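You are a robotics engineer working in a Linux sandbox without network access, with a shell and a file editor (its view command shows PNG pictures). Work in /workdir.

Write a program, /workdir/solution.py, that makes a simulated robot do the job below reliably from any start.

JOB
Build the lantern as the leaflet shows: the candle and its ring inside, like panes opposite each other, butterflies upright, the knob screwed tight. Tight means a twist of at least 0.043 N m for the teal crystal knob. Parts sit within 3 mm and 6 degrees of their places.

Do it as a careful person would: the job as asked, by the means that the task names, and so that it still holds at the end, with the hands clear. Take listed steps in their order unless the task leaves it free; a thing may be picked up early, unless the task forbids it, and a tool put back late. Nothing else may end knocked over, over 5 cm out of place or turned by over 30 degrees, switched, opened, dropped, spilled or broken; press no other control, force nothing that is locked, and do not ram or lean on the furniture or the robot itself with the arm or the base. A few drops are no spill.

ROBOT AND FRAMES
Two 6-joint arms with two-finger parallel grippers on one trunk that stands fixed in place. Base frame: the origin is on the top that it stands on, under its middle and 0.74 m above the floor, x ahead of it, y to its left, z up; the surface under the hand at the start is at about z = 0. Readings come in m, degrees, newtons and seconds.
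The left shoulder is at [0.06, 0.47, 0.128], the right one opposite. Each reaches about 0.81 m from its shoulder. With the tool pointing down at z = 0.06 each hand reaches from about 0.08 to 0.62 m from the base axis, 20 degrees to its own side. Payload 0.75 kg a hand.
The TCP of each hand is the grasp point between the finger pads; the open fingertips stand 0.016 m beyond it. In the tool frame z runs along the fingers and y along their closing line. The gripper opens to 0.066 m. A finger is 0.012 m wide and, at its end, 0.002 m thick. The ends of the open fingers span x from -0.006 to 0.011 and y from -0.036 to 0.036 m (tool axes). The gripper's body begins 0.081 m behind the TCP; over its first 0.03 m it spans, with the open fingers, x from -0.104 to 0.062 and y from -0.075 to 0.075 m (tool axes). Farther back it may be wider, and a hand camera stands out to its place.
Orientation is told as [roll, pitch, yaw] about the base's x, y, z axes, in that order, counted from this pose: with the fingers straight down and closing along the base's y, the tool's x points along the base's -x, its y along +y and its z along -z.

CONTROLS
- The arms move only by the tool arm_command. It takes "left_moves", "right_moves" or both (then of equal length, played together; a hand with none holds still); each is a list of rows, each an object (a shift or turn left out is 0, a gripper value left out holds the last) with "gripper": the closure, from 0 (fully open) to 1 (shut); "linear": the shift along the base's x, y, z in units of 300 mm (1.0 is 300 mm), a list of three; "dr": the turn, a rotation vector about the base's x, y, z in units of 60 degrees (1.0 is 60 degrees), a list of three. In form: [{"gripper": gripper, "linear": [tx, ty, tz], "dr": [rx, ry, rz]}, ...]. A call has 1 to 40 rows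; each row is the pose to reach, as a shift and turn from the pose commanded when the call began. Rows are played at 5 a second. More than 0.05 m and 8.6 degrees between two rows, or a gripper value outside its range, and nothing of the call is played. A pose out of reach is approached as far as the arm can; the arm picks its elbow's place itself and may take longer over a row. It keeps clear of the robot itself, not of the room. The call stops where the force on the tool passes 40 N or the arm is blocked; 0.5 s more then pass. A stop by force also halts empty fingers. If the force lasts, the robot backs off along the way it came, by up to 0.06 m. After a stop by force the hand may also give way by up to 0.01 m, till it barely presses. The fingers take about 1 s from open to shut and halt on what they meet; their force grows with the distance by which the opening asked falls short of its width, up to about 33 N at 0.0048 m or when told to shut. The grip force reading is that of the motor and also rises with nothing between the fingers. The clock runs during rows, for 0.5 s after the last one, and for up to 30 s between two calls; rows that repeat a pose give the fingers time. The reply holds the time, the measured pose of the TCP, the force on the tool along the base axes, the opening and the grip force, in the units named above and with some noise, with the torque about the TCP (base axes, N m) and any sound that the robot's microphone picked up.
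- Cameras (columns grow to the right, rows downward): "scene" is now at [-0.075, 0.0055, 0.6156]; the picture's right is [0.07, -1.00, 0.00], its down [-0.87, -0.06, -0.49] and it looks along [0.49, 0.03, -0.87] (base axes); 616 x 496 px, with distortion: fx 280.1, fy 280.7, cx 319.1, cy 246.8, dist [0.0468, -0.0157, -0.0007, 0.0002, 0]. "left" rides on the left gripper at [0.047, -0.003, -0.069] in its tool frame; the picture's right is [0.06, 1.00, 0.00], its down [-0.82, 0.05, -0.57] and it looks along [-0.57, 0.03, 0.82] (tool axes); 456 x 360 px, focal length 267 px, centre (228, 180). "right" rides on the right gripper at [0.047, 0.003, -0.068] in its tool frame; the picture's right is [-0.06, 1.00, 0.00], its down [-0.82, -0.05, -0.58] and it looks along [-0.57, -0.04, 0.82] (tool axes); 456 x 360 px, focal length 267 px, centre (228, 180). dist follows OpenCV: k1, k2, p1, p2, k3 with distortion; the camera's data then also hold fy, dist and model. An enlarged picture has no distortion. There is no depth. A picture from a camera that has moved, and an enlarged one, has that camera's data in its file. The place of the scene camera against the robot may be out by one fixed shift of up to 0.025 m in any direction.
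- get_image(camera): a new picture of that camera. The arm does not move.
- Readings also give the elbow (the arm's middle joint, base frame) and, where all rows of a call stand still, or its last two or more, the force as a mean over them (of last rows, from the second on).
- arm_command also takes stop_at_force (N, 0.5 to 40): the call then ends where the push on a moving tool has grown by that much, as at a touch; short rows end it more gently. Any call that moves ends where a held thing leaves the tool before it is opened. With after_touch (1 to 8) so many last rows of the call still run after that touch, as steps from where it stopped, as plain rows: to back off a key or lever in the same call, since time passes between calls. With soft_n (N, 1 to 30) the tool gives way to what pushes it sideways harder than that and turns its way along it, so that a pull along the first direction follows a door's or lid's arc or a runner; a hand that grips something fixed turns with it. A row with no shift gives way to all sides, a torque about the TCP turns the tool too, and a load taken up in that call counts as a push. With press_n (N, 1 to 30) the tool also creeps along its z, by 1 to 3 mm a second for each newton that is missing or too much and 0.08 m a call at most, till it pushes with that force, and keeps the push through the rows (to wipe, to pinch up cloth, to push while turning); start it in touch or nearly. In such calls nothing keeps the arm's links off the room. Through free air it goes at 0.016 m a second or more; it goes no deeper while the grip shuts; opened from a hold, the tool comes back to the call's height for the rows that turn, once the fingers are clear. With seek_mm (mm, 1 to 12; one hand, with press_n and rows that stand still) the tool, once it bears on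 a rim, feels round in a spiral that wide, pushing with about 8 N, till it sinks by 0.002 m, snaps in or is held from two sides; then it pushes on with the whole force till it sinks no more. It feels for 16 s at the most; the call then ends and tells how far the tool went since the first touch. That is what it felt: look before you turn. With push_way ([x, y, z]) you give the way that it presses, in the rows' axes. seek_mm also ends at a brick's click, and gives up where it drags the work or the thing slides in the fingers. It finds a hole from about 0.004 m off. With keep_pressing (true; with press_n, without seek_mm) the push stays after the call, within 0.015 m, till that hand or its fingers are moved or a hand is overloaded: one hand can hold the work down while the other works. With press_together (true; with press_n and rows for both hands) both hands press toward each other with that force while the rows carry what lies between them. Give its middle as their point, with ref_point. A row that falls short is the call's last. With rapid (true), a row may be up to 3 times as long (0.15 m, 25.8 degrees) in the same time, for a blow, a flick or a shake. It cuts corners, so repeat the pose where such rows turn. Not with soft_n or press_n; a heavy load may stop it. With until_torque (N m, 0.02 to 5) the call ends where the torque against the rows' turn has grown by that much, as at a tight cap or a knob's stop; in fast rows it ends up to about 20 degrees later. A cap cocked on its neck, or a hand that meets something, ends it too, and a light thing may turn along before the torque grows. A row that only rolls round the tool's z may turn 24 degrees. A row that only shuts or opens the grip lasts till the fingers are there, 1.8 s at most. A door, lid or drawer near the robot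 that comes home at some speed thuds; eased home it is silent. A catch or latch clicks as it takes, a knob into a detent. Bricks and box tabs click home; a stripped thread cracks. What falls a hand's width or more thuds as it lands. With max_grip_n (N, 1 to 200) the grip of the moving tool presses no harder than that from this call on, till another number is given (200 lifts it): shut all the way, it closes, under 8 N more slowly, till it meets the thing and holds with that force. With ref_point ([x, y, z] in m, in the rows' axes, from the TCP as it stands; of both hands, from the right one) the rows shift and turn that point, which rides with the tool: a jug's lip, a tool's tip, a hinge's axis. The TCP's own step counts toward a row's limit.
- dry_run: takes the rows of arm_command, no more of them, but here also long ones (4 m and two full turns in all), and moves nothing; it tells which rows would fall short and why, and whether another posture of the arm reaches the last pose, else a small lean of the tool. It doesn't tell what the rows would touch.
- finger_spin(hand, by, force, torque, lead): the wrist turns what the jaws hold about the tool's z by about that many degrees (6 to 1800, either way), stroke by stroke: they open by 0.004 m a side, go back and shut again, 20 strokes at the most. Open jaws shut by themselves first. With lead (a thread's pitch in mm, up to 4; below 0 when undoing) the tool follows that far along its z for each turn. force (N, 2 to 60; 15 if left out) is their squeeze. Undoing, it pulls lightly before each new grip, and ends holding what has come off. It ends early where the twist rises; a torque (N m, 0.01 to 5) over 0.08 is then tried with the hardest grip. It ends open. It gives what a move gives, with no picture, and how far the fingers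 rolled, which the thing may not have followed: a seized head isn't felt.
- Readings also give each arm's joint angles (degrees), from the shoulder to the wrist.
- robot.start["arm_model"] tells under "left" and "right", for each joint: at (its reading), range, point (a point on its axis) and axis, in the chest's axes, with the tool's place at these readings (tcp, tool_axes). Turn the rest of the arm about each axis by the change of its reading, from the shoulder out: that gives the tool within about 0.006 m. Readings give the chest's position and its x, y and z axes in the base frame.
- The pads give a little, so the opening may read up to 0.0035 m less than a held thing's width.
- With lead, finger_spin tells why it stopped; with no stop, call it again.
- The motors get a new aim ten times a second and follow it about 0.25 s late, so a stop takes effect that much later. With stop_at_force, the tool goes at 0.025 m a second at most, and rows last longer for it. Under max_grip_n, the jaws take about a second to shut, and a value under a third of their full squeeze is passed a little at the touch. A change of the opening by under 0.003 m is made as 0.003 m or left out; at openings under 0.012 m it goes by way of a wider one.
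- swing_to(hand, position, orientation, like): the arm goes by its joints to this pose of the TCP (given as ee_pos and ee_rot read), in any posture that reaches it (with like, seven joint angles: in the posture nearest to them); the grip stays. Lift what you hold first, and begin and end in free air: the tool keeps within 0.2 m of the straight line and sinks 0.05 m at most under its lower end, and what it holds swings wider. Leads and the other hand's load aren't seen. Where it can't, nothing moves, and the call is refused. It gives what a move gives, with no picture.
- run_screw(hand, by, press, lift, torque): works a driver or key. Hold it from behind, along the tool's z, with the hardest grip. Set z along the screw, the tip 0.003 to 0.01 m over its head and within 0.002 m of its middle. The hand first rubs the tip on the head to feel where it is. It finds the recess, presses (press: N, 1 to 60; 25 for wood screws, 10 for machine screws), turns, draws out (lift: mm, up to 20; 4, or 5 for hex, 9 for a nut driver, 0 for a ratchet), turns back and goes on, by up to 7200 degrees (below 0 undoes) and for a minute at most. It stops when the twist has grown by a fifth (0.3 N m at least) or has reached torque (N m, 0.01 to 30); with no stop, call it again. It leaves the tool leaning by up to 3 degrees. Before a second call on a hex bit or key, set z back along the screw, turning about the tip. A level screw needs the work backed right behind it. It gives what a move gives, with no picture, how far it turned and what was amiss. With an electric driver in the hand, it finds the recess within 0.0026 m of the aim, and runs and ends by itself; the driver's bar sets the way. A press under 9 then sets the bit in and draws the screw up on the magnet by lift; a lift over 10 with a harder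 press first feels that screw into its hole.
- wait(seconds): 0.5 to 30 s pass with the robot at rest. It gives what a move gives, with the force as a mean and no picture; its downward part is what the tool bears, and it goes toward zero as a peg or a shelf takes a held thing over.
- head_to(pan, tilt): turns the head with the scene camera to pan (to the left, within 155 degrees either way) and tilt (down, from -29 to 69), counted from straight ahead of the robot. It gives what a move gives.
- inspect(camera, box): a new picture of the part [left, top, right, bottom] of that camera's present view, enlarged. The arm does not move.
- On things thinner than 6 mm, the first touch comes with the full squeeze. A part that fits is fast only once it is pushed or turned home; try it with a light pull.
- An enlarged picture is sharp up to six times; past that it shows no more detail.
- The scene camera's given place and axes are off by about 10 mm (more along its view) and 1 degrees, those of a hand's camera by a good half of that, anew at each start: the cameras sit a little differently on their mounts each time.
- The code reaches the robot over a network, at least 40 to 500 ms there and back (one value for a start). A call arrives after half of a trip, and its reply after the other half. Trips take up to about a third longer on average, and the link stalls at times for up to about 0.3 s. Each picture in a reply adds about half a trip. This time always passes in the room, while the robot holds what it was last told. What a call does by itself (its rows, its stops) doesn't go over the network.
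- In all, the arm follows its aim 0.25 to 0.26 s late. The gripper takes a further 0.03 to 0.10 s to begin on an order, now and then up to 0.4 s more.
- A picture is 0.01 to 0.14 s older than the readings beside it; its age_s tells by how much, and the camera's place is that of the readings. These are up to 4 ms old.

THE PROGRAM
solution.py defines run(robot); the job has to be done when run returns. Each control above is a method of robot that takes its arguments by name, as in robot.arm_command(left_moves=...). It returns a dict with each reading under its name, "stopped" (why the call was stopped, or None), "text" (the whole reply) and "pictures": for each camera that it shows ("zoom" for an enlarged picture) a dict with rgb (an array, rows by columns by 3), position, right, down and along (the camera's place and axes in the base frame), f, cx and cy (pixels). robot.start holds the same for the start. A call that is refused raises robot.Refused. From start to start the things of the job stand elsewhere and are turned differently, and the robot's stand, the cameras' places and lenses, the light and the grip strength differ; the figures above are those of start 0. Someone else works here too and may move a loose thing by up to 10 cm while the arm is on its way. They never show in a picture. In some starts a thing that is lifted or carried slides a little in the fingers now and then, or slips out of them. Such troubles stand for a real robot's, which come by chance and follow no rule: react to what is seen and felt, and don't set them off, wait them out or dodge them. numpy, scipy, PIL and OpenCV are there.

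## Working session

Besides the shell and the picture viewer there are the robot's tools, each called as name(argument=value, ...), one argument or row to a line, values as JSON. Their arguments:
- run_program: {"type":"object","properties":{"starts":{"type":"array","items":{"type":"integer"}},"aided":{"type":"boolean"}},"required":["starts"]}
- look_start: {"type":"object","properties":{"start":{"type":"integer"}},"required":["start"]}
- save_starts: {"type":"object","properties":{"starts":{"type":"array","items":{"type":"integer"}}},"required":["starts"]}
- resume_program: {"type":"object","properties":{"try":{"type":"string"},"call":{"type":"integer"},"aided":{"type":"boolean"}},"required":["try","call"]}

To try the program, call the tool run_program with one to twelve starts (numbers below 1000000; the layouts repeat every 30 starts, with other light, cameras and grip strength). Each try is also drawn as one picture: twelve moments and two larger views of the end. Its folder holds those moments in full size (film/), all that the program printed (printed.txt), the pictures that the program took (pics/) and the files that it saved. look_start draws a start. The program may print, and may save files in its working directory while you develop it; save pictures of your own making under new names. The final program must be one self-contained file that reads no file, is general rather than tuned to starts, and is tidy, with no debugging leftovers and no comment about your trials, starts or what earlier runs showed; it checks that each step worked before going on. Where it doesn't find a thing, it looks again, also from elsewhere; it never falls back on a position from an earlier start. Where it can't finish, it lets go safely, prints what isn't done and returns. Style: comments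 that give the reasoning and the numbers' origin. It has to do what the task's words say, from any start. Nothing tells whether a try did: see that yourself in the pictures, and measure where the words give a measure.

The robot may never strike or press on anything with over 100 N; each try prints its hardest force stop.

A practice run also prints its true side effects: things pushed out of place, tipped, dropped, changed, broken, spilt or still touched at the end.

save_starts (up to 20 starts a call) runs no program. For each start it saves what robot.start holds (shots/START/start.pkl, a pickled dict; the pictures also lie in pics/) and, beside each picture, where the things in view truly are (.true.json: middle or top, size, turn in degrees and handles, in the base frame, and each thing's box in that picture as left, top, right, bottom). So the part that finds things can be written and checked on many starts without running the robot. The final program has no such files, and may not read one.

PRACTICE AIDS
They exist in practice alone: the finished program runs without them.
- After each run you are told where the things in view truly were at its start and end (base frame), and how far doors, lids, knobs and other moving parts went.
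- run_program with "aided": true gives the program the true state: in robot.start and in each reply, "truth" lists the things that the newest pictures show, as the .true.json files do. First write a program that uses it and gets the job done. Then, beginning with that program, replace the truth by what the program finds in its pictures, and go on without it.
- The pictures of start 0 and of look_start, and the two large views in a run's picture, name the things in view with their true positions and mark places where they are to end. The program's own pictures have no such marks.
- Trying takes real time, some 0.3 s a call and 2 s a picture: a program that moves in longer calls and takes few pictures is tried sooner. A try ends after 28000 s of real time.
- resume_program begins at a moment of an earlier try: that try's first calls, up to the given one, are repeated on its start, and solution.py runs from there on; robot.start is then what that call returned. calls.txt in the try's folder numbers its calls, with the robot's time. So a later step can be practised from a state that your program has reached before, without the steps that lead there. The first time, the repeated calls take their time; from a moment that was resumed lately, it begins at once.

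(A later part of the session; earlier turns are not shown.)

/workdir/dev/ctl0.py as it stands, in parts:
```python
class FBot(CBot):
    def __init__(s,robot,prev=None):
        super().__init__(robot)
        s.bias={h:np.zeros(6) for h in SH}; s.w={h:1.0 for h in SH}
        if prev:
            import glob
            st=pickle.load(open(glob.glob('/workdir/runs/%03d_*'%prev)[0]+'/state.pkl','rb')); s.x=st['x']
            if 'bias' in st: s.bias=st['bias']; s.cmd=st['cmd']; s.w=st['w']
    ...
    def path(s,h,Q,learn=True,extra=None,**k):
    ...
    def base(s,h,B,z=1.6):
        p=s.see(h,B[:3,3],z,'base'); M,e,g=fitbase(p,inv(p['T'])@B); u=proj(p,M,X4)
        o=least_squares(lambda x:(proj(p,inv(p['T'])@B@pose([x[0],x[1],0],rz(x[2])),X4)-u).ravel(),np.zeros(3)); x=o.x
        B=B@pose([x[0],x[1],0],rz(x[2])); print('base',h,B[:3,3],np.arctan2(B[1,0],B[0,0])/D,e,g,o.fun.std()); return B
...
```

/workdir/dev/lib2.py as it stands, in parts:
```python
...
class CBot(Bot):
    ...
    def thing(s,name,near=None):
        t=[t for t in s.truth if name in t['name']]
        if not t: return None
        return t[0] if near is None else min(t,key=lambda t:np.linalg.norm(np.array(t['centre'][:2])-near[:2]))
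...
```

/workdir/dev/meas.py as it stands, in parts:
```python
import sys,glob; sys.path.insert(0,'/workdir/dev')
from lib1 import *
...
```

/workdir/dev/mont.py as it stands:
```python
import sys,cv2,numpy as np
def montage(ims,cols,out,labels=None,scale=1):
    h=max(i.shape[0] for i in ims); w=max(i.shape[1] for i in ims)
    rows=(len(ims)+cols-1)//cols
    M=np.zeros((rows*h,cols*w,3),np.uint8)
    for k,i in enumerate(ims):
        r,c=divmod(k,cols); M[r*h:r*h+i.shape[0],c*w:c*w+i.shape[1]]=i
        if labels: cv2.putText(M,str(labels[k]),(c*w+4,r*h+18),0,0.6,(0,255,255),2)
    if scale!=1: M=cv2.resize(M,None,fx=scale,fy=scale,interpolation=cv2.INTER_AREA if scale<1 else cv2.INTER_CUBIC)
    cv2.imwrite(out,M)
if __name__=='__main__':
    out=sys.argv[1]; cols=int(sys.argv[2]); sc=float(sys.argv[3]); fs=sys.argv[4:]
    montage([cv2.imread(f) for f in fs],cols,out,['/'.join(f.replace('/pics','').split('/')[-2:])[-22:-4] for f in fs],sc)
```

View /workdir/view/m1.png

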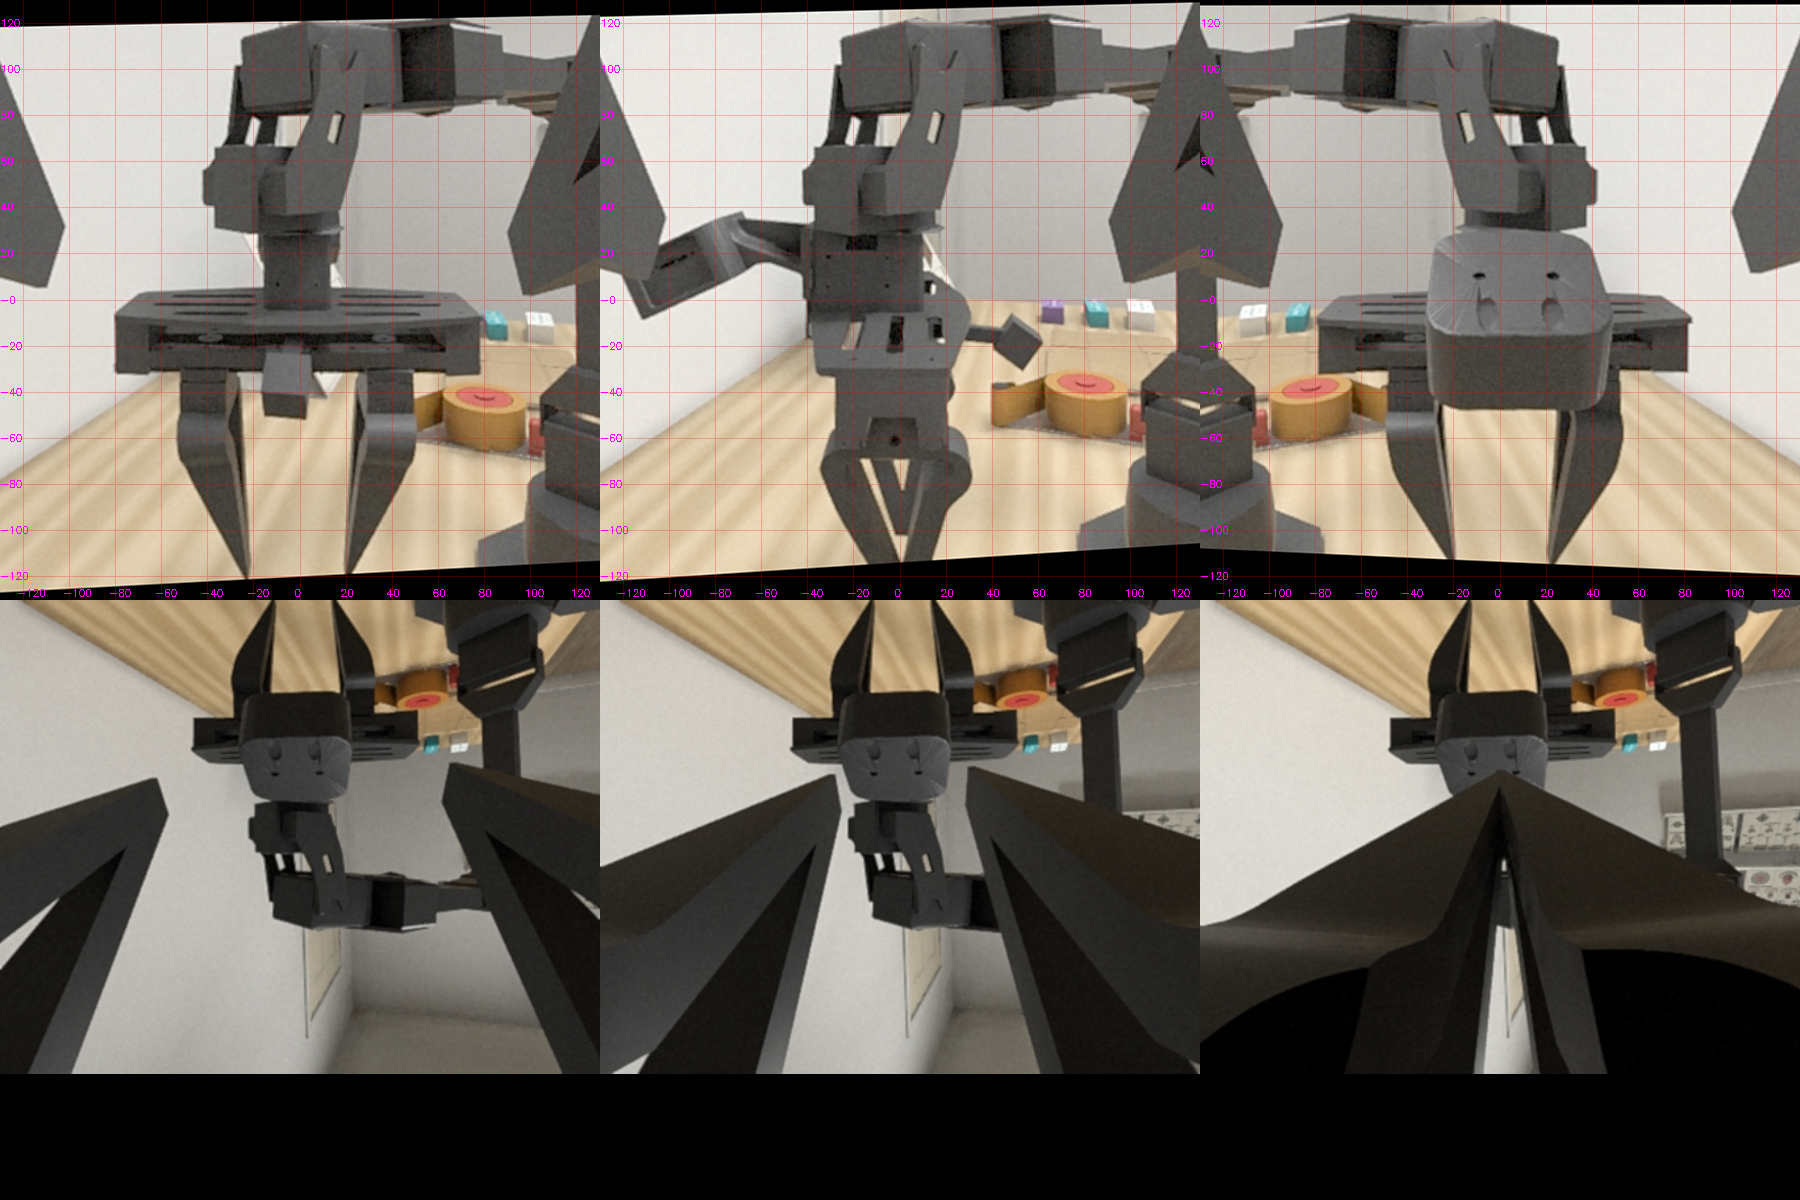

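```bash
mkdir -p /workdir/src && cd /workdir && cat > src/a_geom.py <<'E'
"""Builds the butterfly lantern in the leaflet's order: base, candle, ring, posts, panes, roof, knob.

The parts fit within about 1.5 mm, while the arms' readings are off by ten times that. So the arms
first calibrate themselves on pictures of the lantern's base. Things are then found by matching the
edges of their known shapes in the hand cameras' pictures, and each part is measured again in the
hand, by the other hand's camera, before and while it goes in.

Lengths are in metres and angles in radians; a pose is a 4 x 4 matrix in the base frame.
"""
import itertools

import cv2
import numpy as np
from scipy.optimize import least_squares
from scipy.spatial import ConvexHull
from scipy.spatial.transform import Rotation

MM = 0.001
DEG = np.pi / 180
X, Y, Z = 0, 1, 2


class Trouble(Exception):
    """A step did not go as planned; the caller looks again and tries anew."""


# ---------------------------------------------------------------------------------------- poses

def shift(x=0.0, y=0.0, z=0.0):
    pose = np.eye(4)
    pose[:3, 3] = x, y, z
    return pose


def turn(axis, angle):
    i, j = (axis + 1) % 3, (axis + 2) % 3
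    pose = np.eye(4)
    pose[i, i] = pose[j, j] = np.cos(angle)
    pose[j, i] = np.sin(angle)
    pose[i, j] = -pose[j, i]
    return pose


def motion(six):
    """The pose given by a shift and a rotation vector."""
    pose = shift(*six[:3])
    pose[:3, :3] = cv2.Rodrigues(np.array(six[3:], float))[0]
    return pose


def inverse(pose):
    result = shift(*(-pose[:3, 3] @ pose[:3, :3]))
    result[:3, :3] = pose[:3, :3].T
    return result


def apply(pose, points):
    return np.asarray(points) @ pose[:3, :3].T + pose[:3, 3]


def raised(pose, height):
    return shift(z=height) @ pose


def heading(pose):
    return np.arctan2(pose[Y, X], pose[X, X])


def difference(start, end):
    """The shift and the rotation vector, in base axes, that lead from one pose to another."""
    rotation = Rotation.from_matrix(end[:3, :3] @ start[:3, :3].T)
    return np.r_[end[:3, 3] - start[:3, 3], rotation.as_rotvec()]


def apart(start, end):
    """The distance and the angle between two poses."""
    return np.linalg.norm(difference(start, end).reshape(2, 3), axis=1)


def straight(start, end, length, angle=7 * DEG):
    """Evenly spaced poses after start up to end, at most that length and angle apart."""
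    count = int(max(apart(start, end) / (length, angle))) + 1
    origin, whole = shift(*start[:3, 3]), difference(start, end)
    return [origin @ motion(whole * k / count) @ inverse(origin) @ start for k in range(1, count + 1)]


def pointing(yaw, tilt):
    """The tool's attitude: fingers down, leaning by tilt so that they point towards yaw."""
    return turn(Z, yaw) @ turn(Y, np.pi - tilt)


# --------------------------------------------------------------------------------------- solids

def points_along(a, b, spacing):
    count = int(np.linalg.norm(b - a) / spacing) + 1
    return a + (np.arange(count)[:, None] + 0.5) / count * (b - a)


class Solid:
    """A convex body, as points along its edges and the planes of its faces (outside is positive)."""

    def __init__(self, points, planes, edges=()):
        self.points, self.planes, self.edges = points, planes, edges
        self.low, self.high = points.min(0), points.max(0)

    def at(self, pose):
        return Solid(apply(pose, self.points), self.planes @ inverse(pose))

    def distance(self, points):
        """How far outside the points are at least."""
        return (self.planes[:, :3] @ points.T + self.planes[:, 3:]).max(0)

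    def entry(self, eye, rays):
        """The multiple of each ray at which it enters the body; infinite where it misses."""
        rate = self.planes[:, :3] @ rays.T + 1e-12
        at = -(self.planes[:, :3] @ eye + self.planes[:, 3])[:, None] / rate
        first = np.where(rate < 0, at, -np.inf).max(0)
        last = np.where(rate > 0, at, np.inf).min(0)
        return np.where((first < last) & (first > 0), first, np.inf)


def hull(*outlines, spacing=8 * MM):
    """The solid that just encloses the outlines; its edges hold both ends and both faces' normals."""
    corners = np.vstack(outlines)
    shell = ConvexHull(corners)
    edges = []
    for face, neighbours in enumerate(shell.neighbors):
        for k, other in enumerate(neighbours):
            normals = shell.equations[[face, other], :3]
            if other > face and normals[0] @ normals[1] < 0.9999:
                edges.append((*corners[np.delete(shell.simplices[face], k)], *normals))
    points = np.vstack([corners] + [points_along(a, b, spacing) for a, b, _, _ in edges])
    return Solid(points, np.unique(shell.equations.round(7), axis=0), edges)


def oblong(length, width, z, x=0, y=0):
    """A level rectangle, given in mm."""
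    signs = (1, 1), (-1, 1), (-1, -1), (1, -1)
    return np.array([(x + i * length / 2, y + j * width / 2, z) for i, j in signs]) * MM


def square(width, z, x=0, y=0):
    return oblong(width, width, z, x, y)


def circle(width, z, sides=32):
    """A level regular polygon, given in mm across its flats."""
    angles = (np.arange(sides) + 0.5) * 2 * np.pi / sides
    radius = width / 2 / np.cos(np.pi / sides)
    return np.c_[radius * np.cos(angles), radius * np.sin(angles), np.full(sides, z)] * MM


def block(length, width, low, high, x=0, y=0, **options):
    return hull(oblong(length, width, low, x, y), oblong(length, width, high, x, y), **options)


def rod(width, low, high, sides=32, **options):
    return hull(circle(width, low, sides), circle(width, high, sides), **options)


def gap(these, those, enough=30 * MM):
    """The clearance between two groups of solids, up to `enough`; negative where they overlap."""
    if not these or not those:
        return enough
    low, high = np.array([b.low for b in those]), np.array([b.high for b in those])
    for a in these:
        boxes_apart = np.maximum(low - a.high, a.low - high).max(1)
        for k in np.flatnonzero(boxes_apart < enough):
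            b = those[k]
            enough = min(enough, max(boxes_apart[k], min(a.distance(b.points).min(), b.distance(a.points).min())))
    return enough
E
cat > src/b_shapes.py <<'E'


# ------------------------------------------------------------------------------------- the kit

class Shape:
    """What a kind of thing looks like. Its origin is the middle of its foot, its z its upright axis.

    marks are closed outlines on its upward faces (holes, rims); edges lower than seen_above are too
    ragged or too shaded to go by. folds is how many turns about z leave it unchanged.
    """

    def __init__(self, name, solids, marks=(), seen_above=-1.0, folds=4, spacing=4 * MM):
        self.name, self.solids, self.folds = name, solids, folds
        self.height = max(solid.high[Z] for solid in solids)
        self.radius = max(np.linalg.norm(solid.points - self.middle(), axis=1).max() for solid in solids)
        up = np.array([0.0, 0.0, 1.0])
        edges = [edge for solid in solids for edge in solid.edges]
        edges += [(a, b, up, up) for mark in marks for a, b in zip(mark, np.roll(mark, 1, 0))]
        samples = np.array([(point, (b - a) / np.linalg.norm(b - a), one, other) for a, b, one, other in edges
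                            for point in points_along(a, b, spacing) if point[Z] > seen_above])
        self.points, self.tangents, self.normals = samples[:, 0], samples[:, 1], samples[:, 2:]
        # Facets that meet at under 15 degrees stand for a round face, which shows only its contour.
        agreement = (self.normals[:, 0] * self.normals[:, 1]).sum(1)
        self.smooth = (agreement > np.cos(15 * DEG)) & (agreement < 1)

    def middle(self, pose=np.eye(4)):
        return apply(pose, (0, 0, self.height / 2))

    def at(self, pose):
        return [solid.at(pose) for solid in self.solids]

    def twins(self, pose):
        """All the poses in which it is just as in this one."""
        return [pose @ turn(Z, 2 * np.pi * k / self.folds) for k in range(self.folds)]

    def edges(self, pose, eye):
        """The edge points that show from the eye, and the edges' directions there."""
        eye = apply(inverse(pose), eye)
        front = np.einsum('ijk,ik->ij', self.normals, eye - self.points) > 0
        shown = np.flatnonzero(front.any(1) & ~(self.smooth & front.all(1)))
        if len(self.solids) > 1:
            for solid in self.solids:
                shown = shown[solid.entry(eye, self.points[shown] - eye) > 0.995]
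        return apply(pose, self.points[shown]), self.tangents[shown] @ pose[:3, :3].T


# Sizes in mm, measured on close-up pictures of the kit. 24 folds stand for a round thing.
BOARD_TOP = 8 * MM
CORNERS = [(x, y) for x in (44, -44) for y in (44, -44)]
SLOTS = -72, -24, 24, 72
BASE = Shape('base', [block(114, 114, 0, 20), rod(48, 20, 26)],
             [square(10.5, 20, x, y) for x, y in CORNERS] + [circle(42, 26)], seen_above=19.5 * MM)
CANDLE = Shape('candle', [rod(38, 0, 52), hull(circle(3, 52), circle(8, 61), circle(1, 73))], folds=24)
RING = Shape('ring', [rod(48, 0, 12)], [circle(40, 12)], folds=24)
POST = Shape('post', [block(9.3, 9.3, 0, 13), block(16, 16, 13, 120), hull(square(6.3, 120), square(6.3, 125),
                                                                           square(2, 129.5))])
PANE = Shape('pane', [block(78, 3, 0, 104)], folds=2)
ROOF = Shape('roof', [block(114, 114, 0, 6), hull(square(75, 6), square(32, 25)), block(32, 32, 25, 40),
                      rod(6, 40, 50, sides=8)], [square(7.6, 6, x, y) for x, y in CORNERS], seen_above=5.5 * MM)
KNOB = Shape('knob', [rod(20, 0, 12), hull(circle(14, 12, 8), circle(27, 18.5, 8), circle(27, 28.5, 8),
                                           circle(14, 34, 8))], folds=8, spacing=3 * MM)
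POST_RACK = Shape('post rack', [block(190, 50, 0, 22)], [square(10.5, 22, x) for x in SLOTS],
                  seen_above=21.5 * MM, folds=2)
PANE_RACK = Shape('pane rack', [block(190, 100, 0, 24)], [oblong(4, 80, 24, x) for x in SLOTS],
                  seen_above=23.5 * MM, folds=2, spacing=6 * MM)
E
cat > src/c_vision.py <<'E'


# --------------------------------------------------------------------------------------- vision

DIRECTIONS = 8  # edge directions told apart in a coarse search


class View:
    """A hand camera's picture, the camera's true pose and the solids of the arms at that moment."""

    def __init__(self, picture, camera, arms=()):
        self.rgb, self.f = picture['rgb'], picture['f']
        self.centre = np.array([picture['cx'], picture['cy']]) - 0.5  # pixel k spans k to k + 1
        self.size = np.array(self.rgb.shape[1::-1])
        self.camera, self.eye, self.arms = camera, camera[:3, 3], list(arms)
        # A root lifts the edges of dark things; the blur calms the grain.
        self.image = cv2.GaussianBlur(16 * np.sqrt(self.rgb.astype(np.float32) + 16), (0, 0), 0.9)
        self.slope_x, self.slope_y = (cv2.Sobel(self.image, -1, *order, scale=1 / 8) for order in ((1, 0), (0, 1)))
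        self.slope = np.sqrt((self.slope_x ** 2 + self.slope_y ** 2).mean(2))
        # The flattest third of a picture shows only grain; an edge stands well above that.
        self.faint = 0.5 + 2.5 * np.percentile(self.slope, 33)
        self.free = None

    def project(self, points):
        """Pixels and depths of points."""
        local = (points - self.eye) @ self.camera[:3, :3]
        depth = np.maximum(local[..., Z], 1 * MM)
        return self.centre + self.f * local[..., :2] / depth[..., None], depth

    def hide(self, solids):
        """Notes how far each pixel sees before it meets an arm or one of these solids."""
        free = np.full(self.size[::-1] // 2, 9, np.float32)
        for solid in self.arms + solids:
            pixels = self.project(solid.points)[0] / 2
            (left, top), (right, bottom) = np.clip([pixels.min(0), pixels.max(0) + 1], 0, self.size // 2).astype(int)
            grid = np.mgrid[top:bottom, left:right][::-1].reshape(2, -1).T
            rays = np.c_[(2 * grid + 0.5 - self.centre) / self.f, np.ones(len(grid))] @ self.camera[:3, :3].T
            patch = free[top:bottom, left:right]
            np.minimum(patch, solid.entry(self.eye, rays).reshape(patch.shape), out=patch)
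        free[[0, -1]] = free[:, [0, -1]] = 0
        self.free = cv2.erode(free, np.ones((3, 3))).repeat(2, 0).repeat(2, 1)

    def index(self, pixels):
        """Flat indices of pixels; those outside the picture go to its border, which sees nothing."""
        whole = np.clip(pixels + 0.5, 0, self.size - 1).astype(np.int32)
        return whole[..., Y] * self.size[X] + whole[..., X]

    def sees(self, points):
        pixels, depth = self.project(points)
        return self.free.ravel()[self.index(pixels)] > depth - 8 * MM

    def edge_maps(self, slack):
        """For each direction, how surely an edge runs within slack pixels, less what clutter gives."""
        doubled = np.arctan2(2 * (self.slope_x * self.slope_y).sum(2), (self.slope_x ** 2 - self.slope_y ** 2).sum(2))
        rows, columns = np.indices(doubled.shape, np.float32)
        across, down = np.cos(doubled / 2), np.sin(doubled / 2)
        sure = self.slope ** 2 / (self.slope ** 2 + np.float32(self.faint) ** 2 * 2)
        for side in (1, -1):
            sure *= self.slope >= cv2.remap(self.slope, columns + side * across, rows + side * down, cv2.INTER_LINEAR)
        disc = cv2.getStructuringElement(cv2.MORPH_ELLIPSE, (2 * slack + 1,) * 2)
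        maps = []
        for k in range(DIRECTIONS):
            aligned = ((1 + np.cos(doubled - np.float32(2 * np.pi * k / DIRECTIONS))) / 2) ** 4
            near = cv2.GaussianBlur(cv2.dilate(sure * aligned, disc), (0, 0), slack / 2)
            maps.append(near - 0.6 * cv2.blur(near, (12 * slack + 1,) * 2))
        return np.array(maps).reshape(DIRECTIONS, -1)

    def outline(self, points, tangents):
        """Pixels, depths and the unit normals in the picture of edge points."""
        pixels, depth = self.project(points)
        run = self.project(points + 0.1 * MM * tangents)[0] - pixels
        return pixels, depth, np.c_[-run[:, Y], run[:, X]] / (np.linalg.norm(run, axis=1, keepdims=True) + 1e-9)

    def nearest_edges(self, pixels, normals, reach):
        """How far along each normal the likeliest edge lies, and how sure it is (0 to 1)."""
        steps = np.arange(-2 * reach, 2 * reach + 0.1, 0.5)
        spots = (pixels[:, None] + normals[:, None] * steps[:, None]).astype(np.float32)
        slope_x, slope_y = (cv2.remap(slope, spots, None, cv2.INTER_CUBIC) for slope in (self.slope_x, self.slope_y))
        nx, ny = normals.T[:, :, None, None]
        across = np.sqrt(((slope_x * nx + slope_y * ny) ** 2).mean(2))
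        along = np.sqrt(((slope_x * ny - slope_y * nx) ** 2).mean(2))[:, 1:-1]
        before, here, after = across[:, :-2], across[:, 1:-1], across[:, 2:]
        strength = np.maximum(here - along, 0) * (here > before) * (here >= after)
        best = np.arange(len(pixels)), (np.sqrt(strength) * np.exp(-0.5 * (steps[1:-1] / reach) ** 2)).argmax(1)
        vertex = (after - before)[best] / (2 * np.maximum((2 * here - before - after)[best], 1e-6))
        sure = strength[best] ** 2 / (strength[best] ** 2 + (self.faint / 2) ** 2)
        return steps[1:-1][best[1]] + 0.5 * np.clip(vertex, -1, 1), sure


def scan(shape, poses, shifts, views, slack):
    """Scores each pose, moved by each of the shifts, by how much of its outline lies near edges."""
    matched, seen = np.zeros((2, len(poses), len(shifts)))
    middles = np.array([shape.middle(pose) for pose in poses])
    for view in views:
        centres, distances = view.project(middles)
        margin = (shape.radius * view.f / np.maximum(distances, 50 * MM))[:, None]
        in_sight = np.flatnonzero(((centres > -margin) & (centres < view.size + margin)).all(1))
        if not len(in_sight):
            continue
        maps = view.edge_maps(int(np.clip(slack * view.f / np.median(distances[in_sight]) + 0.5, 1, 6)))
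        for k in in_sight:
            pixels, depth, normals = view.outline(*shape.edges(poses[k], view.eye))
            direction = np.round(np.arctan2(normals[:, Y], normals[:, X]) / np.pi * DIRECTIONS).astype(int)
            # A short shift of the thing moves each point's picture in inverse proportion to its depth.
            moves = view.project(middles[k] + shifts)[0] - centres[k]
            index = view.index(pixels + moves[:, None] * (distances[k] / depth)[:, None])
            open_to_view = view.free.ravel()[index] > depth - 8 * MM
            matched[k] += (maps[direction % DIRECTIONS, index] * open_to_view).sum(1)
            seen[k] += open_to_view.sum(1)
    # The added count keeps a pose that hardly shows from winning by chance.
    return matched / (seen + 30)


def fit(shape, pose, views, frame, spread, reach=2 * MM):
    """Draws a pose onto the edges in the views. Returns it with the share of its outline that is met.

    spread is how far the pose may be expected to shift along, and turn about, the frame's axes.
    """
    def posed(change):
        return frame @ motion(change * spread) @ inverse(frame) @ pose

    change = np.zeros(6)
    for width in (reach, reach, reach / 2, 0.5 * MM, 0.5 * MM):
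        current = posed(change)
        nudges = [posed(change + 0.01 * unit) @ inverse(current) for unit in np.eye(6)]
        found = []
        for view in views:
            points, tangents = shape.edges(current, view.eye)
            shown = view.sees(points)
            if shown.sum() < 8:
                continue
            pixels, depth, normals = view.outline(points[shown], tangents[shown])
            scale = view.f / np.median(depth)
            offsets, sure = view.nearest_edges(pixels, normals, max(width * scale, 1.2))
            rates = [((view.project(apply(nudge, points[shown]))[0] - pixels) * normals).sum(1) / 0.01
                     for nudge in nudges]
            # An edge is placed to a third of a pixel, and the shapes are true to a quarter of a mm.
            found.append(np.c_[np.c_[np.transpose(rates), offsets] / np.hypot(0.35, width / 2 * scale), sure])
        if not found:
            return pose, 0.0
        found = np.vstack(found)
        rates, offsets, sure = found[:, :6], found[:, 6], found[:, 7]
        step = np.zeros(6)
        for _ in range(6):
            # Neighbouring points err alike, so four of them count as one; outliers fade (Cauchy).
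            weighted = rates.T * sure / 4 / (1 + (offsets - rates @ step) ** 2)
            step = np.linalg.solve(weighted @ rates + np.eye(6), weighted @ offsets - change)
        change = change + step
    met = sure * (np.abs(offsets - rates @ step) < 2.5)
    return posed(change), met.sum() / (len(met) + 8)


def grid(half, pitch, first=(1, 0, 0), second=(0, 1, 0)):
    """Shifts that cover a square, spanned by two directions."""
    steps = np.arange(-round(half / pitch), round(half / pitch) + 1) * pitch
    return np.array(list(itertools.product(steps, steps))) @ np.array([first, second], float)
E
cat > dev/vt.py <<'E'
# helpers for looking at fits
import sys,glob,pickle,time
sys.path.insert(0,'/workdir/dev')
from mont import montage
exec(''.join(open(f).read() for f in sorted(glob.glob('/workdir/src/[a-y]_*.py'))))
np.set_printoptions(precision=2,suppress=True,linewidth=170)
def load(n): return pickle.load(open(glob.glob('/workdir/runs/%03d_*'%n)[0]+'/state.pkl','rb'))
def fe(a,b):
    e=difference(a,b); return '%5.1f %5.1f %5.1f |%5.1f %5.1f %5.1f'%(*(e[:3]/MM),*(e[3:]/DEG))
def draw(v,items,crop=True,n=450,hid=True):
    P=[]
    for sh,T,col in items:
        p,_=sh.edges(T,v.eye)
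        if hid and v.free is not None: p=p[v.sees(p)]
        P.append((v.project(p)[0],col))
    a=np.vstack([p for p,_ in P]); a=a[((a>0)&(a<v.size)).all(1)]
    if crop and len(a): c=(a.min(0)+a.max(0))/2; w=(a.max(0)-a.min(0)).max()*0.58+4
    else: c=v.size/2; w=v.size[0]/2
    s=n/2/w; M=np.array([[s,0,n/2-s*c[0]],[0,s,n/2-s*c[1]]])
    im=cv2.warpAffine(np.ascontiguousarray(v.rgb[...,::-1]),M,(n,n),flags=cv2.INTER_CUBIC)
    for p,col in P:
        for u in np.clip(p@M[:,:2].T+M[:,2],-99,2000): cv2.circle(im,(int(u[0]*16),int(u[1]*16)),16,col,-1,cv2.LINE_AA,4)
    return im
RED=(0,0,255);GRN=(0,255,0);BLU=(255,80,0)
E
cat > /tmp/t1.py <<'E'
exec(open('/workdir/dev/vt.py').read())
for n in (9,10,13,14):
    print(n,[(i,p['h'][0],p['tag'],int(p['f'])) for i,p in enumerate(load(n)['views'])])
E
python /tmp/t1.py
```

```text
9 [(0, 'l', 'fingers', 266), (1, 'l', 'fingers', 266), (2, 'r', 'fingers', 266), (3, 'r', 'fingers', 266), (4, 'l', 'posttop', 1600), (5, 'l', 'posttop', 1600), (6, 'l', 'posttop', 1600), (7, 'l', 'postfoot', 1333), (8, 'l', 'posttop', 1600), (9, 'l', 'roof', 613), (10, 'l', 'cap', 1600), (11, 'l', 'roofhole', 1600), (12, 'r', 'pane', 480), (13, 'r', 'panecorner', 1600), (14, 'r', 'paneslot', 1600), (15, 'r', 'panes', 266), (16, 'r', 'knob', 1600), (17, 'r', 'hole', 1600), (18, 'r', 'cup', 1333)]
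10 [(0, 'r', 'cup', 266), (1, 's', '', 2535), (2, 'r', 'cup', 266), (3, 's', '', 2535), (4, 's', '', 2535), (5, 's', '', 2535)]
13 [(0, 'r', 'base', 426), (1, 'l', 'base', 426), (2, 'l', 'pre', 266), (3, 'l', 'held', 266), (4, 's', 'tenon', 3807), (5, 'r', 'tenon', 1600), (6, 'r', 'post', 400), (7, 'r', 'hover', 1600), (8, 's', 'hover', 3801), (9, 'l', 'hover', 266), (10, 'r', 'in', 1600), (11, 'r', 'pressed', 1600), (12, 'r', 'free', 1600)]
14 [(0, 'l', 'candle', 266), (1, 'r', 'ring', 266)]
```

```bash
cd /workdir && cat > /tmp/t1.py <<'E'
exec(open('/workdir/dev/vt.py').read())
S={n:load(n)['views'] for n in (9,13,14,19,20,21)}
def V(n,i):
    p=S[n][i]; v=View(p,p['T']); v.hide([]); return v
FREE=np.array([3*MM]*3+[1*DEG,1*DEG,5*DEG])
B=shift(.2978,-.0512,.008)@turn(Z,14.4*DEG)
jobs=[(POST,shift(.301,.09,.017),[(9,4),(9,5),(9,7)]),(ROOF,shift(.42,.203,.008),[(9,9),(9,10)]),(PANE,shift(.301,-.19,.014)@turn(Y,-2*DEG)@turn(Z,90*DEG),[(9,12),(9,13)]),
(PANE_RACK,shift(.373,-.19,.008),[(9,15)]),(POST_RACK,shift(.373,.09,.008),[(19,0)]),(KNOB,shift(.298,-.051,.180)@turn(Z,19*DEG),[(21,6)]),(CANDLE,raised(B,.02),[(19,0),(19,6)]),(RING,raised(B,.026),[(19,0),(19,3)]),(ROOF,raised(B,.126),[(21,6)])]
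ims=[]
for sh,T,vs in jobs:
    vs=[V(*k) for k in vs]; t=time.time(); F,s=fit(sh,T,vs,shift(*sh.middle(T)),FREE); print(sh.name,len(sh.points),fe(T,F),round(s,2),round(time.time()-t,2),vs[0].faint)
    ims+=[draw(v,[(sh,F,RED)],n=400) for v in vs]
montage(ims,5,'view/m1.png')
E
python /tmp/t1.py
```

```text
post 224  -1.0   0.4  -1.7 |  0.3   0.2  -0.7 0.85 0.02 1.1191888
roof 424  -1.4   0.6   0.1 |  0.3   1.0   0.5 0.83 0.02 1.3695424
pane 192   0.4   0.3   0.7 | -0.0   0.1  -0.5 0.68 0.01 1.7028986
pane rack 218   0.4  -0.5   0.4 |  0.1  -0.0  -0.0 0.8 0.01 2.0252283
post rack 170  -0.7  -0.7   1.2 |  0.4   0.0   0.1 0.87 0.01 1.9836335
knob 408   0.9  -0.5  -0.3 | -0.9  -0.2   0.3 0.92 0.01 1.1753008
candle 832   0.6   0.2   0.2 |  0.2  -0.4  -1.9 0.74 0.01 1.9836335
ring 288  -0.5  -0.1   0.0 | -0.2   0.0   1.5 0.58 0.01 1.9836335
roof 424   1.2  -0.6  -0.5 |  0.7   0.0  -0.1 0.74 0.01 1.1753008
```

View /workdir/view/m1.png

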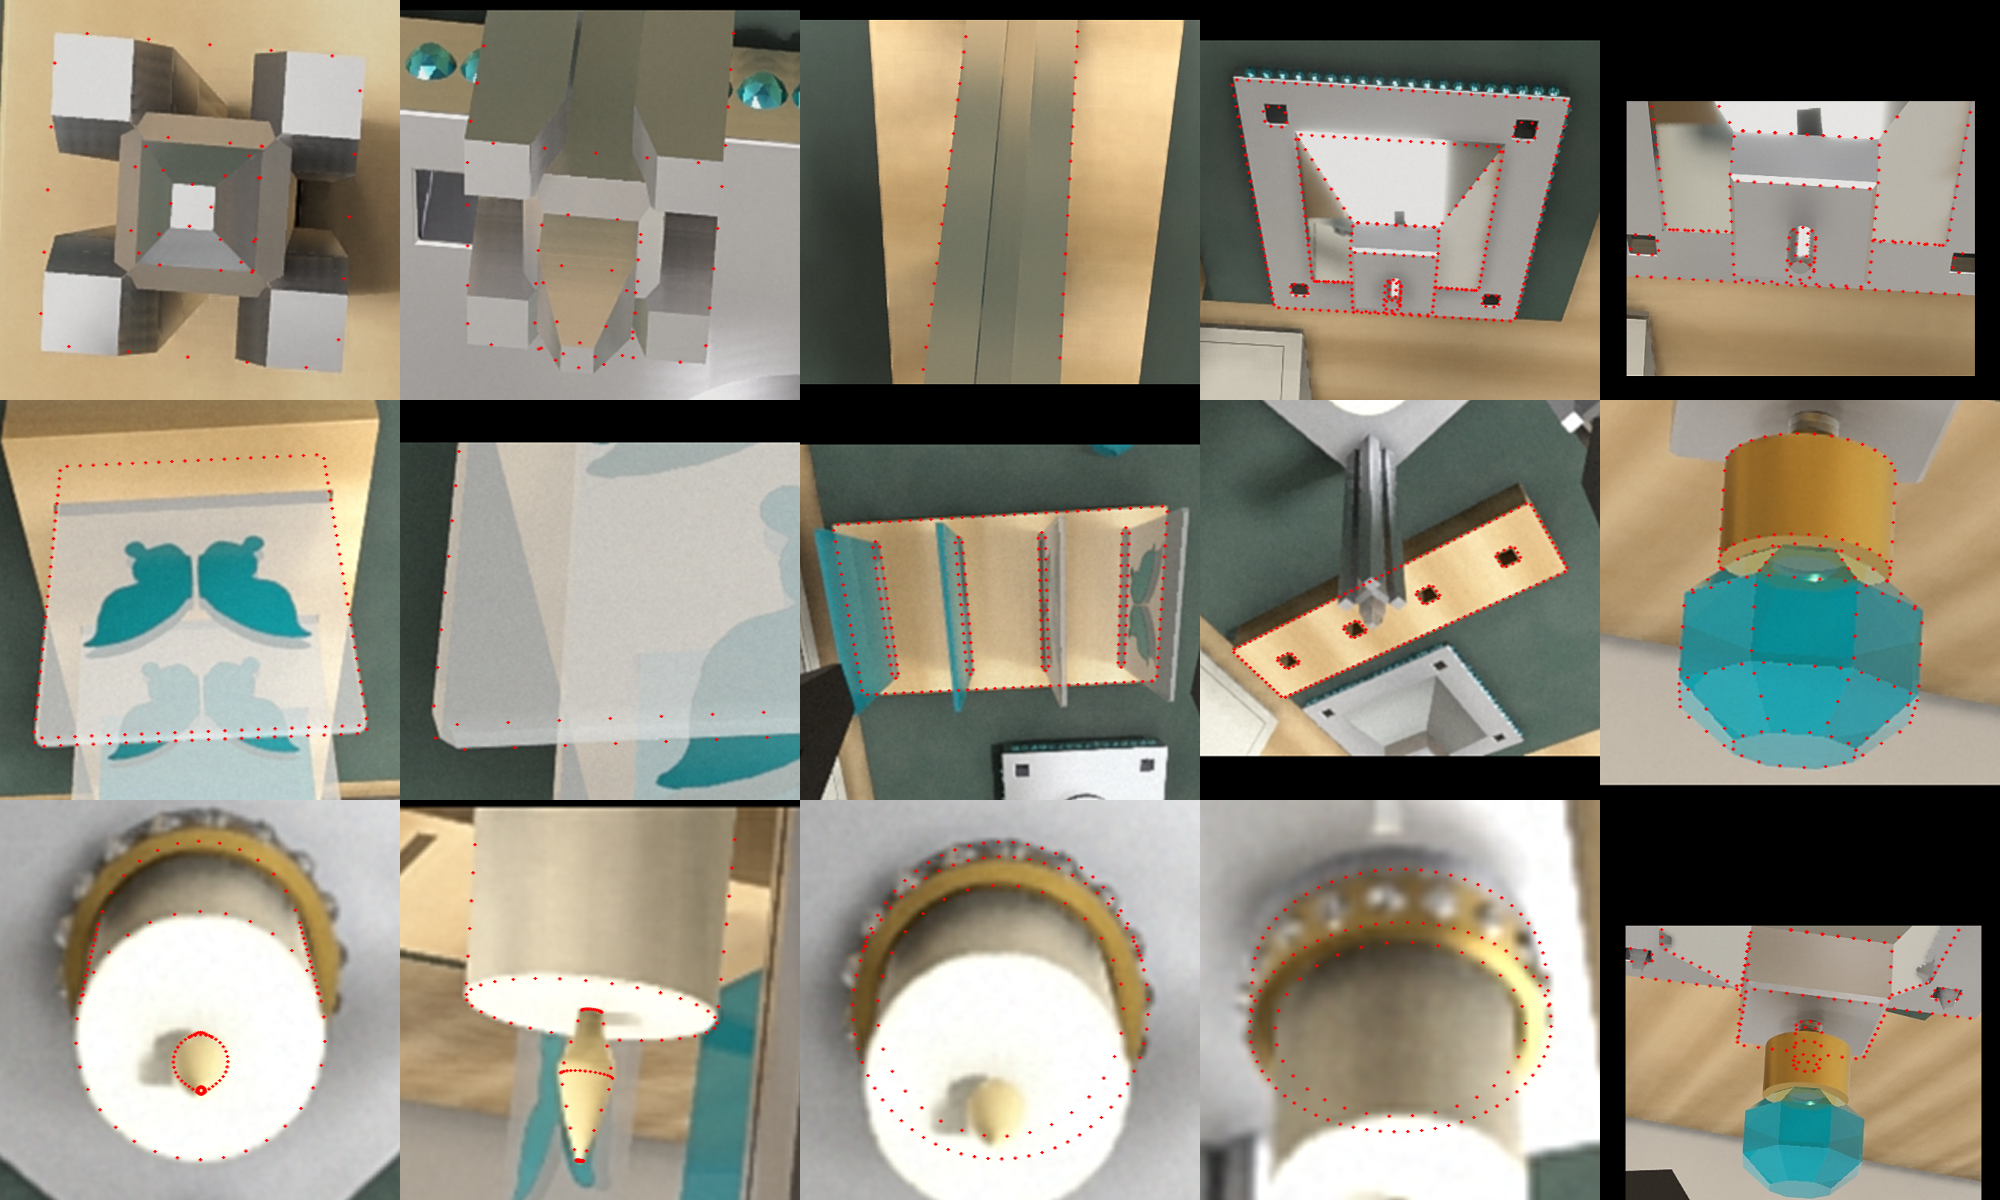

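```bash
cd /workdir && cat > src/d_arm.py <<'E'


# ----------------------------------------------------------------------------------------- arms

# Links, from robot.start["arm_model"]. The elbow sits 59.55 mm ahead of the upper arm's axis.
UPPER_ARM, UPPER_BEND = np.hypot(0.05955, 0.3), np.arctan2(0.05955, 0.3)
FOREARM, WRIST_TO_TCP = 0.3, 0.1998
# Waist, shoulder, elbow, forearm roll, wrist pitch, wrist roll. Narrower than the joints' ranges: a
# stretched arm reads nearly the 40 N that stop a call, and a straight wrist is a singularity.
LOWEST = np.array([-110, -45, 38, -150, 14, -170]) * DEG
HIGHEST = np.array([110, 66, 160, 150, 122, 170]) * DEG
FULLY_OPEN = 66 * MM

# The hand in tool axes (mm), from pictures of one hand by the other. All but the fingers, which
# have to work close to things, are drawn 5 mm too large.
FINGERS = {side: hull(*(oblong(width, thickness, z, y=side * (inside + thickness / 2))
                        for width, thickness, z, inside in ((12, 2, 16, 0), (58, 24, -25, 1),
                                                            (50, 29, -42, 2), (46, 27, -80, 3))), spacing=6 * MM)
           for side in (1, -1)}
HAND = [block(68, 160, -108, -75, x=-1), block(40, 30, -99, -65, x=47), block(90, 58, -143, -87, x=-78),
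        block(70, 50, -135, -100, x=-11), rod(90, -230, -125, sides=8, spacing=15 * MM)]
FOREARM_LINK = rod(70, -30, 330, sides=6, spacing=20 * MM)

# How wrong the readings may be, as spreads: six joint offsets, the sag of shoulder and elbow under
# their load, the pose of the arm's foot and that of the camera on the hand.
ERROR_SPREAD = np.r_[[1.5 * DEG] * 6, [2 * DEG] * 2, [7 * MM] * 3, [0.7 * DEG] * 3, [5 * MM] * 3, [0.5 * DEG] * 3]


def weight_on(joints):
    """The arm's weight about the shoulder and the elbow, in kg m, by rough link masses."""
    _, shoulder, elbow, roll, pitch, _ = joints
    slope = shoulder + elbow
    hand = np.sin(slope) * np.cos(pitch) + np.cos(slope) * np.sin(pitch) * np.cos(roll)
    about_elbow = 1.3 * FOREARM * np.sin(slope) + 0.08 * hand
    return np.array([about_elbow + 2.2 * UPPER_ARM * np.sin(shoulder + UPPER_BEND), about_elbow])


class Arm:
    """One arm with its gripper and camera. Poses going in and out are true ones, not readings."""

    def __init__(self, robot, side, readings):
        self.robot, self.side, self.readings = robot, side, readings
        self.sign = 1 if side == 'left' else -1
        self.shoulder = shift(0.06, 0.47 * self.sign, 0.128)
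        self.rest = shift(0.27, 0.34 * self.sign, 0.28) @ pointing(-30 * DEG * self.sign, 0)
        self.commanded = self.read_pose()
        picture = readings['pictures'][side]
        camera = shift(*picture['position'])
        axes = np.transpose([picture[axis] for axis in ('right', 'down', 'along')])
        camera[:3, :3] = Rotation.from_matrix(axes).as_matrix()
        self.mount = inverse(self.commanded) @ camera
        self.errors = np.zeros(len(ERROR_SPREAD))
        self.learnt_lag = np.zeros((2, 6))  # for each joint, when rising and when falling
        self.load = None  # the thing in the hand
        self.in_hand = None  # its pose in tool axes

    def reading(self, name):
        return self.readings[f'{self.side}_{name}']

    def read_pose(self):
        pose = shift(*self.reading('ee_pos'))
        pose[:3, :3] = Rotation.from_euler('xyz', self.reading('ee_rot'), degrees=True).as_matrix()
        return pose @ pointing(0, 0)

    def elbow_at(self, joints):
        return self.shoulder @ turn(Z, joints[0]) @ turn(Y, joints[1]) @ shift(0.05955, 0, 0.3) @ turn(Y, joints[2])

    def forward(self, joints):
        """The tool's pose on a flawless arm."""
        return (self.elbow_at(joints) @ shift(z=FOREARM) @ turn(Z, joints[3]) @ turn(Y, joints[4])
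                @ turn(Z, joints[5]) @ shift(z=WRIST_TO_TCP))

    def backward(self, pose):
        """The joints of a flawless arm, elbow up; a pose out of reach gives a straight arm."""
        x, y, z = apply(pose, (0, 0, -WRIST_TO_TCP)) - self.shoulder[:3, 3]
        cosine = (x * x + y * y + z * z - UPPER_ARM ** 2 - FOREARM ** 2) / (2 * UPPER_ARM * FOREARM)
        bend = np.arccos(np.clip(cosine, -1, 1))
        waist, elbow = np.arctan2(y, x), bend + UPPER_BEND
        shoulder = (np.arctan2(np.hypot(x, y), z) - UPPER_BEND
                    - np.arctan2(FOREARM * np.sin(bend), UPPER_ARM + FOREARM * np.cos(bend)))
        wrist = turn(Y, -shoulder - elbow) @ turn(Z, -waist) @ pose
        return np.array([waist, shoulder, elbow, np.arctan2(wrist[Y, Z], wrist[X, Z]),
                         np.arccos(np.clip(wrist[Z, Z], -1, 1)), np.arctan2(wrist[Z, Y], -wrist[Z, X])])

    @property
    def joints(self):
        """The joint readings, worked back from the tool's pose, which is read more finely."""
        return self.backward(self.read_pose())

    def misreading(self, joints):
        return self.errors[:6] + np.r_[0, self.errors[6:8] * weight_on(joints), 0, 0, 0]

    def tool_at(self, joints):
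        foot = self.shoulder @ motion(self.errors[8:14]) @ inverse(self.shoulder)
        return foot @ self.forward(joints + self.misreading(joints))

    def joints_for(self, tool):
        true = self.backward(self.shoulder @ inverse(self.shoulder @ motion(self.errors[8:14])) @ tool)
        return true - self.misreading(true - self.misreading(true))

    @property
    def tool(self):
        return self.tool_at(self.joints)

    def camera_on(self, tool):
        return tool @ self.mount @ motion(self.errors[14:])

    @staticmethod
    def allows(joints):
        """Within limits, and not leaning out past its own foot, where there may be a wall."""
        leans_out = -0.3 * np.sin(joints[1]) * abs(np.sin(joints[0]))
        return bool((joints > LOWEST).all() and (joints < HIGHEST).all() and leans_out < 70 * MM)

    def reaches(self, tool):
        return self.allows(self.joints_for(tool))

    def bearing(self, point):
        """The yaw at which the arm faces a point."""
        return np.arctan2(point[Y] - self.shoulder[Y, 3], point[X] - self.shoulder[X, 3])

    def solids(self, joints=None, opening=None, loaded=False):
        """Fingers, hand and forearm in that posture (or as they are), with the load if asked."""
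        joints = self.joints if joints is None else joints
        opening = self.reading('opening') if opening is None else opening
        tool = self.tool_at(joints)
        solids = [finger.at(tool @ shift(y=side * opening / 2)) for side, finger in FINGERS.items()]
        solids += [solid.at(tool) for solid in HAND] + [FOREARM_LINK.at(self.elbow_at(joints))]
        return solids + (self.load.shape.at(tool @ self.in_hand) if loaded and self.load else [])

    def take_note(self, reply):
        self.readings.update(reply)
        if reply['stopped']:
            self.commanded = self.read_pose()
        return reply['stopped']

    def start(self):
        """Rows count from the commanded pose, which no reading tells; a swing makes it known."""
        self.commanded = raised(self.read_pose(), 20 * MM)
        angles = Rotation.from_matrix((self.commanded @ pointing(0, 0))[:3, :3]).as_euler('xyz', degrees=True)
        self.take_note(self.robot.swing_to(hand=self.side, position=self.commanded[:3, 3].tolist(),
                                           orientation=angles.tolist()))

    def play(self, poses, opening=None, **options):
        """Commands these poses in turn. Returns why the arm stopped short, or None."""
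        rows = []
        for pose in poses:
            rows += straight(rows[-1] if rows else self.commanded, pose, 48 * MM, 8.4 * DEG)
        # Twenty rows turn by less than half a circle, so their rotation vectors stay unambiguous.
        for first in range(0, len(rows), 20):
            steps = [difference(self.commanded, pose) for pose in rows[first:first + 20]]
            grip = {} if opening is None else {'gripper': float(np.clip(1 - opening / FULLY_OPEN, 0, 1))}
            moves = [dict(linear=(step[:3] / 0.3).tolist(), dr=(step[3:] / (60 * DEG)).tolist(), **grip)
                     for step in steps]
            reply = self.robot.arm_command(**{f'{self.side}_moves': moves}, **options)
            self.commanded = rows[first:first + 20][-1]
            if self.take_note(reply):
                return reply['stopped']
        return None

    def lag(self, joints, way):
        """How far each joint comes to rest above its command, having moved that way (1 up, -1 down).

        Friction holds a joint short of its command. At the shoulder it cancels the arm's weight on
        the way forward and adds to it on the way back, by as much as 20 mm at the tool.
        """
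        rising = np.array([-0.1, 0, -0.3, -0.15, -0.15, -0.1]) * DEG
        falling = np.array([0.1, 0.9 + 2.2 * weight_on(joints)[0], 0.3, 0.15, 0.15, 0.1]) * DEG
        return ((rising, falling) + self.learnt_lag).T @ [0.5, 0.5] + way * (
            (rising, falling) + self.learnt_lag).T @ [0.5, -0.5] if False else (
            (1 + way) / 2 * (rising + self.learnt_lag[0]) + (1 - way) / 2 * (falling + self.learnt_lag[1]))

    def follow(self, postures, free=True, opening=None):
        """Moves through these joint readings. A move that ends in free air refines the lags."""
        ways = np.clip(np.diff([self.joints, *postures], axis=0) / (0.08 * DEG), -1, 1)
        stopped = self.play([self.forward(joints - self.lag(joints, way)) for joints, way in zip(postures, ways)],
                            opening)
        if stopped:
            raise Trouble(f'the {self.side} arm {stopped}')
        if free:
            miss = np.clip(self.joints - postures[-1], -0.8 * DEG, 0.8 * DEG)
            self.learnt_lag += 0.6 * miss * np.clip([1 + ways[-1], 1 - ways[-1]], 0, 1)

    def line(self, goal, pace=20 * MM, **options):
        """Moves the tool straight to a pose, by `pace` in each row."""
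        postures = [self.joints_for(tool) for tool in straight(self.tool, goal, pace)]
        if not ((postures > LOWEST - 4 * DEG) & (postures < HIGHEST + 4 * DEG)).all():
            raise Trouble(f'the {self.side} arm cannot go there in a straight line')
        self.follow(postures, **options)

    def settle(self, goal, within=1 * MM, tries=3):
        """Repeats a short move until the tool is there; height counts half, as it scatters most."""
        for _ in range(tries):
            miss = difference(self.tool, goal)
            if np.linalg.norm(miss[:3] * (1, 1, 0.5)) < within and np.linalg.norm(miss[3:]) < 1 * DEG:
                return
            self.line(goal)

    def grip(self, opening, force=200):
        """Opens or shuts the fingers, and returns the opening they came to."""
        stopped = self.play([self.commanded], opening, max_grip_n=force)
        if stopped:
            raise Trouble(f'the {self.side} gripper {stopped}')
        return self.reading('opening')

    def photograph(self, points=None):
        """A picture, enlarged as far as still shows the points, and the camera's pose."""
        camera = self.camera_on(self.tool)
        whole = self.robot.start['pictures'][self.side]
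        size = np.array(whole['rgb'].shape[1::-1])
        if points is not None:
            local = apply(inverse(camera), points)
            pixels = np.clip(size / 2 + whole['f'] * local[:, :2] / np.maximum(local[:, 2:], 10 * MM), 0, size)
            half = size / 2 * max(*np.ptp(pixels, axis=0) / size, 0.2)
            if half[X] < 0.48 * size[X]:
                middle = np.clip((pixels.min(0) + pixels.max(0)) / 2, half, size - half)
                box = np.clip([middle - half, middle + half], 0, size).ravel().tolist()
                return self.robot.inspect(camera=self.side, box=box)['pictures']['zoom'], camera
        return self.robot.get_image(camera=self.side)['pictures'][self.side], camera
E
python - <<'E'
import re
s=open('/workdir/src/d_arm.py').read()
a=s.index("        return ((rising, falling) + self.learnt_lag).T"); b=s.index("    def follow")
s=s[:a]+"        return (1 + way) / 2 * (rising + self.learnt_lag[0]) + (1 - way) / 2 * (falling + self.learnt_lag[1])\n\n"+s[b:]
open('/workdir/src/d_arm.py','w').write(s)
E
grep leaflet /tmp/tab.txt | sort | uniq -c | sort -k3 | head -40; python dev/mont.py view/m1.png 4 0.75 shots/{2,3,5,6,8,10,13,18}/pics/000_scene.png
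```

```text
     12      leaflet [0.49, -0.035, 0.133] [0.42, 0.193, 0.265] -90.0 0
      1      leaflet [0.496, -0.025, 0.133] [0.42, 0.193, 0.265] -89.0 0
      2      leaflet [0.497, -0.023, 0.133] [0.42, 0.193, 0.265] -90.0 0
      1      leaflet [0.497, -0.04, 0.133] [0.42, 0.193, 0.265] -89.0 0
      1      leaflet [0.497, -0.058, 0.133] [0.42, 0.193, 0.265] -90.0 0
      2      leaflet [0.499, 0.067, 0.133] [0.42, 0.193, 0.265] -90.0 0
      1      leaflet [0.5, -0.02, 0.133] [0.42, 0.193, 0.265] -89.0 0
      1      leaflet [0.502, -0.045, 0.133] [0.42, 0.193, 0.265] -90.0 0
      2      leaflet [0.54, -0.035, 0.133] [0.42, 0.193, 0.265] -90.0 0
      2      leaflet [0.541, -0.026, 0.133] [0.42, 0.193, 0.265] -90.0 0
      1      leaflet [0.59, -0.035, 0.133] [0.42, 0.193, 0.265] -90.0 0
      1      leaflet [0.594, -0.025, 0.133] [0.42, 0.193, 0.265] -90.0 0
```

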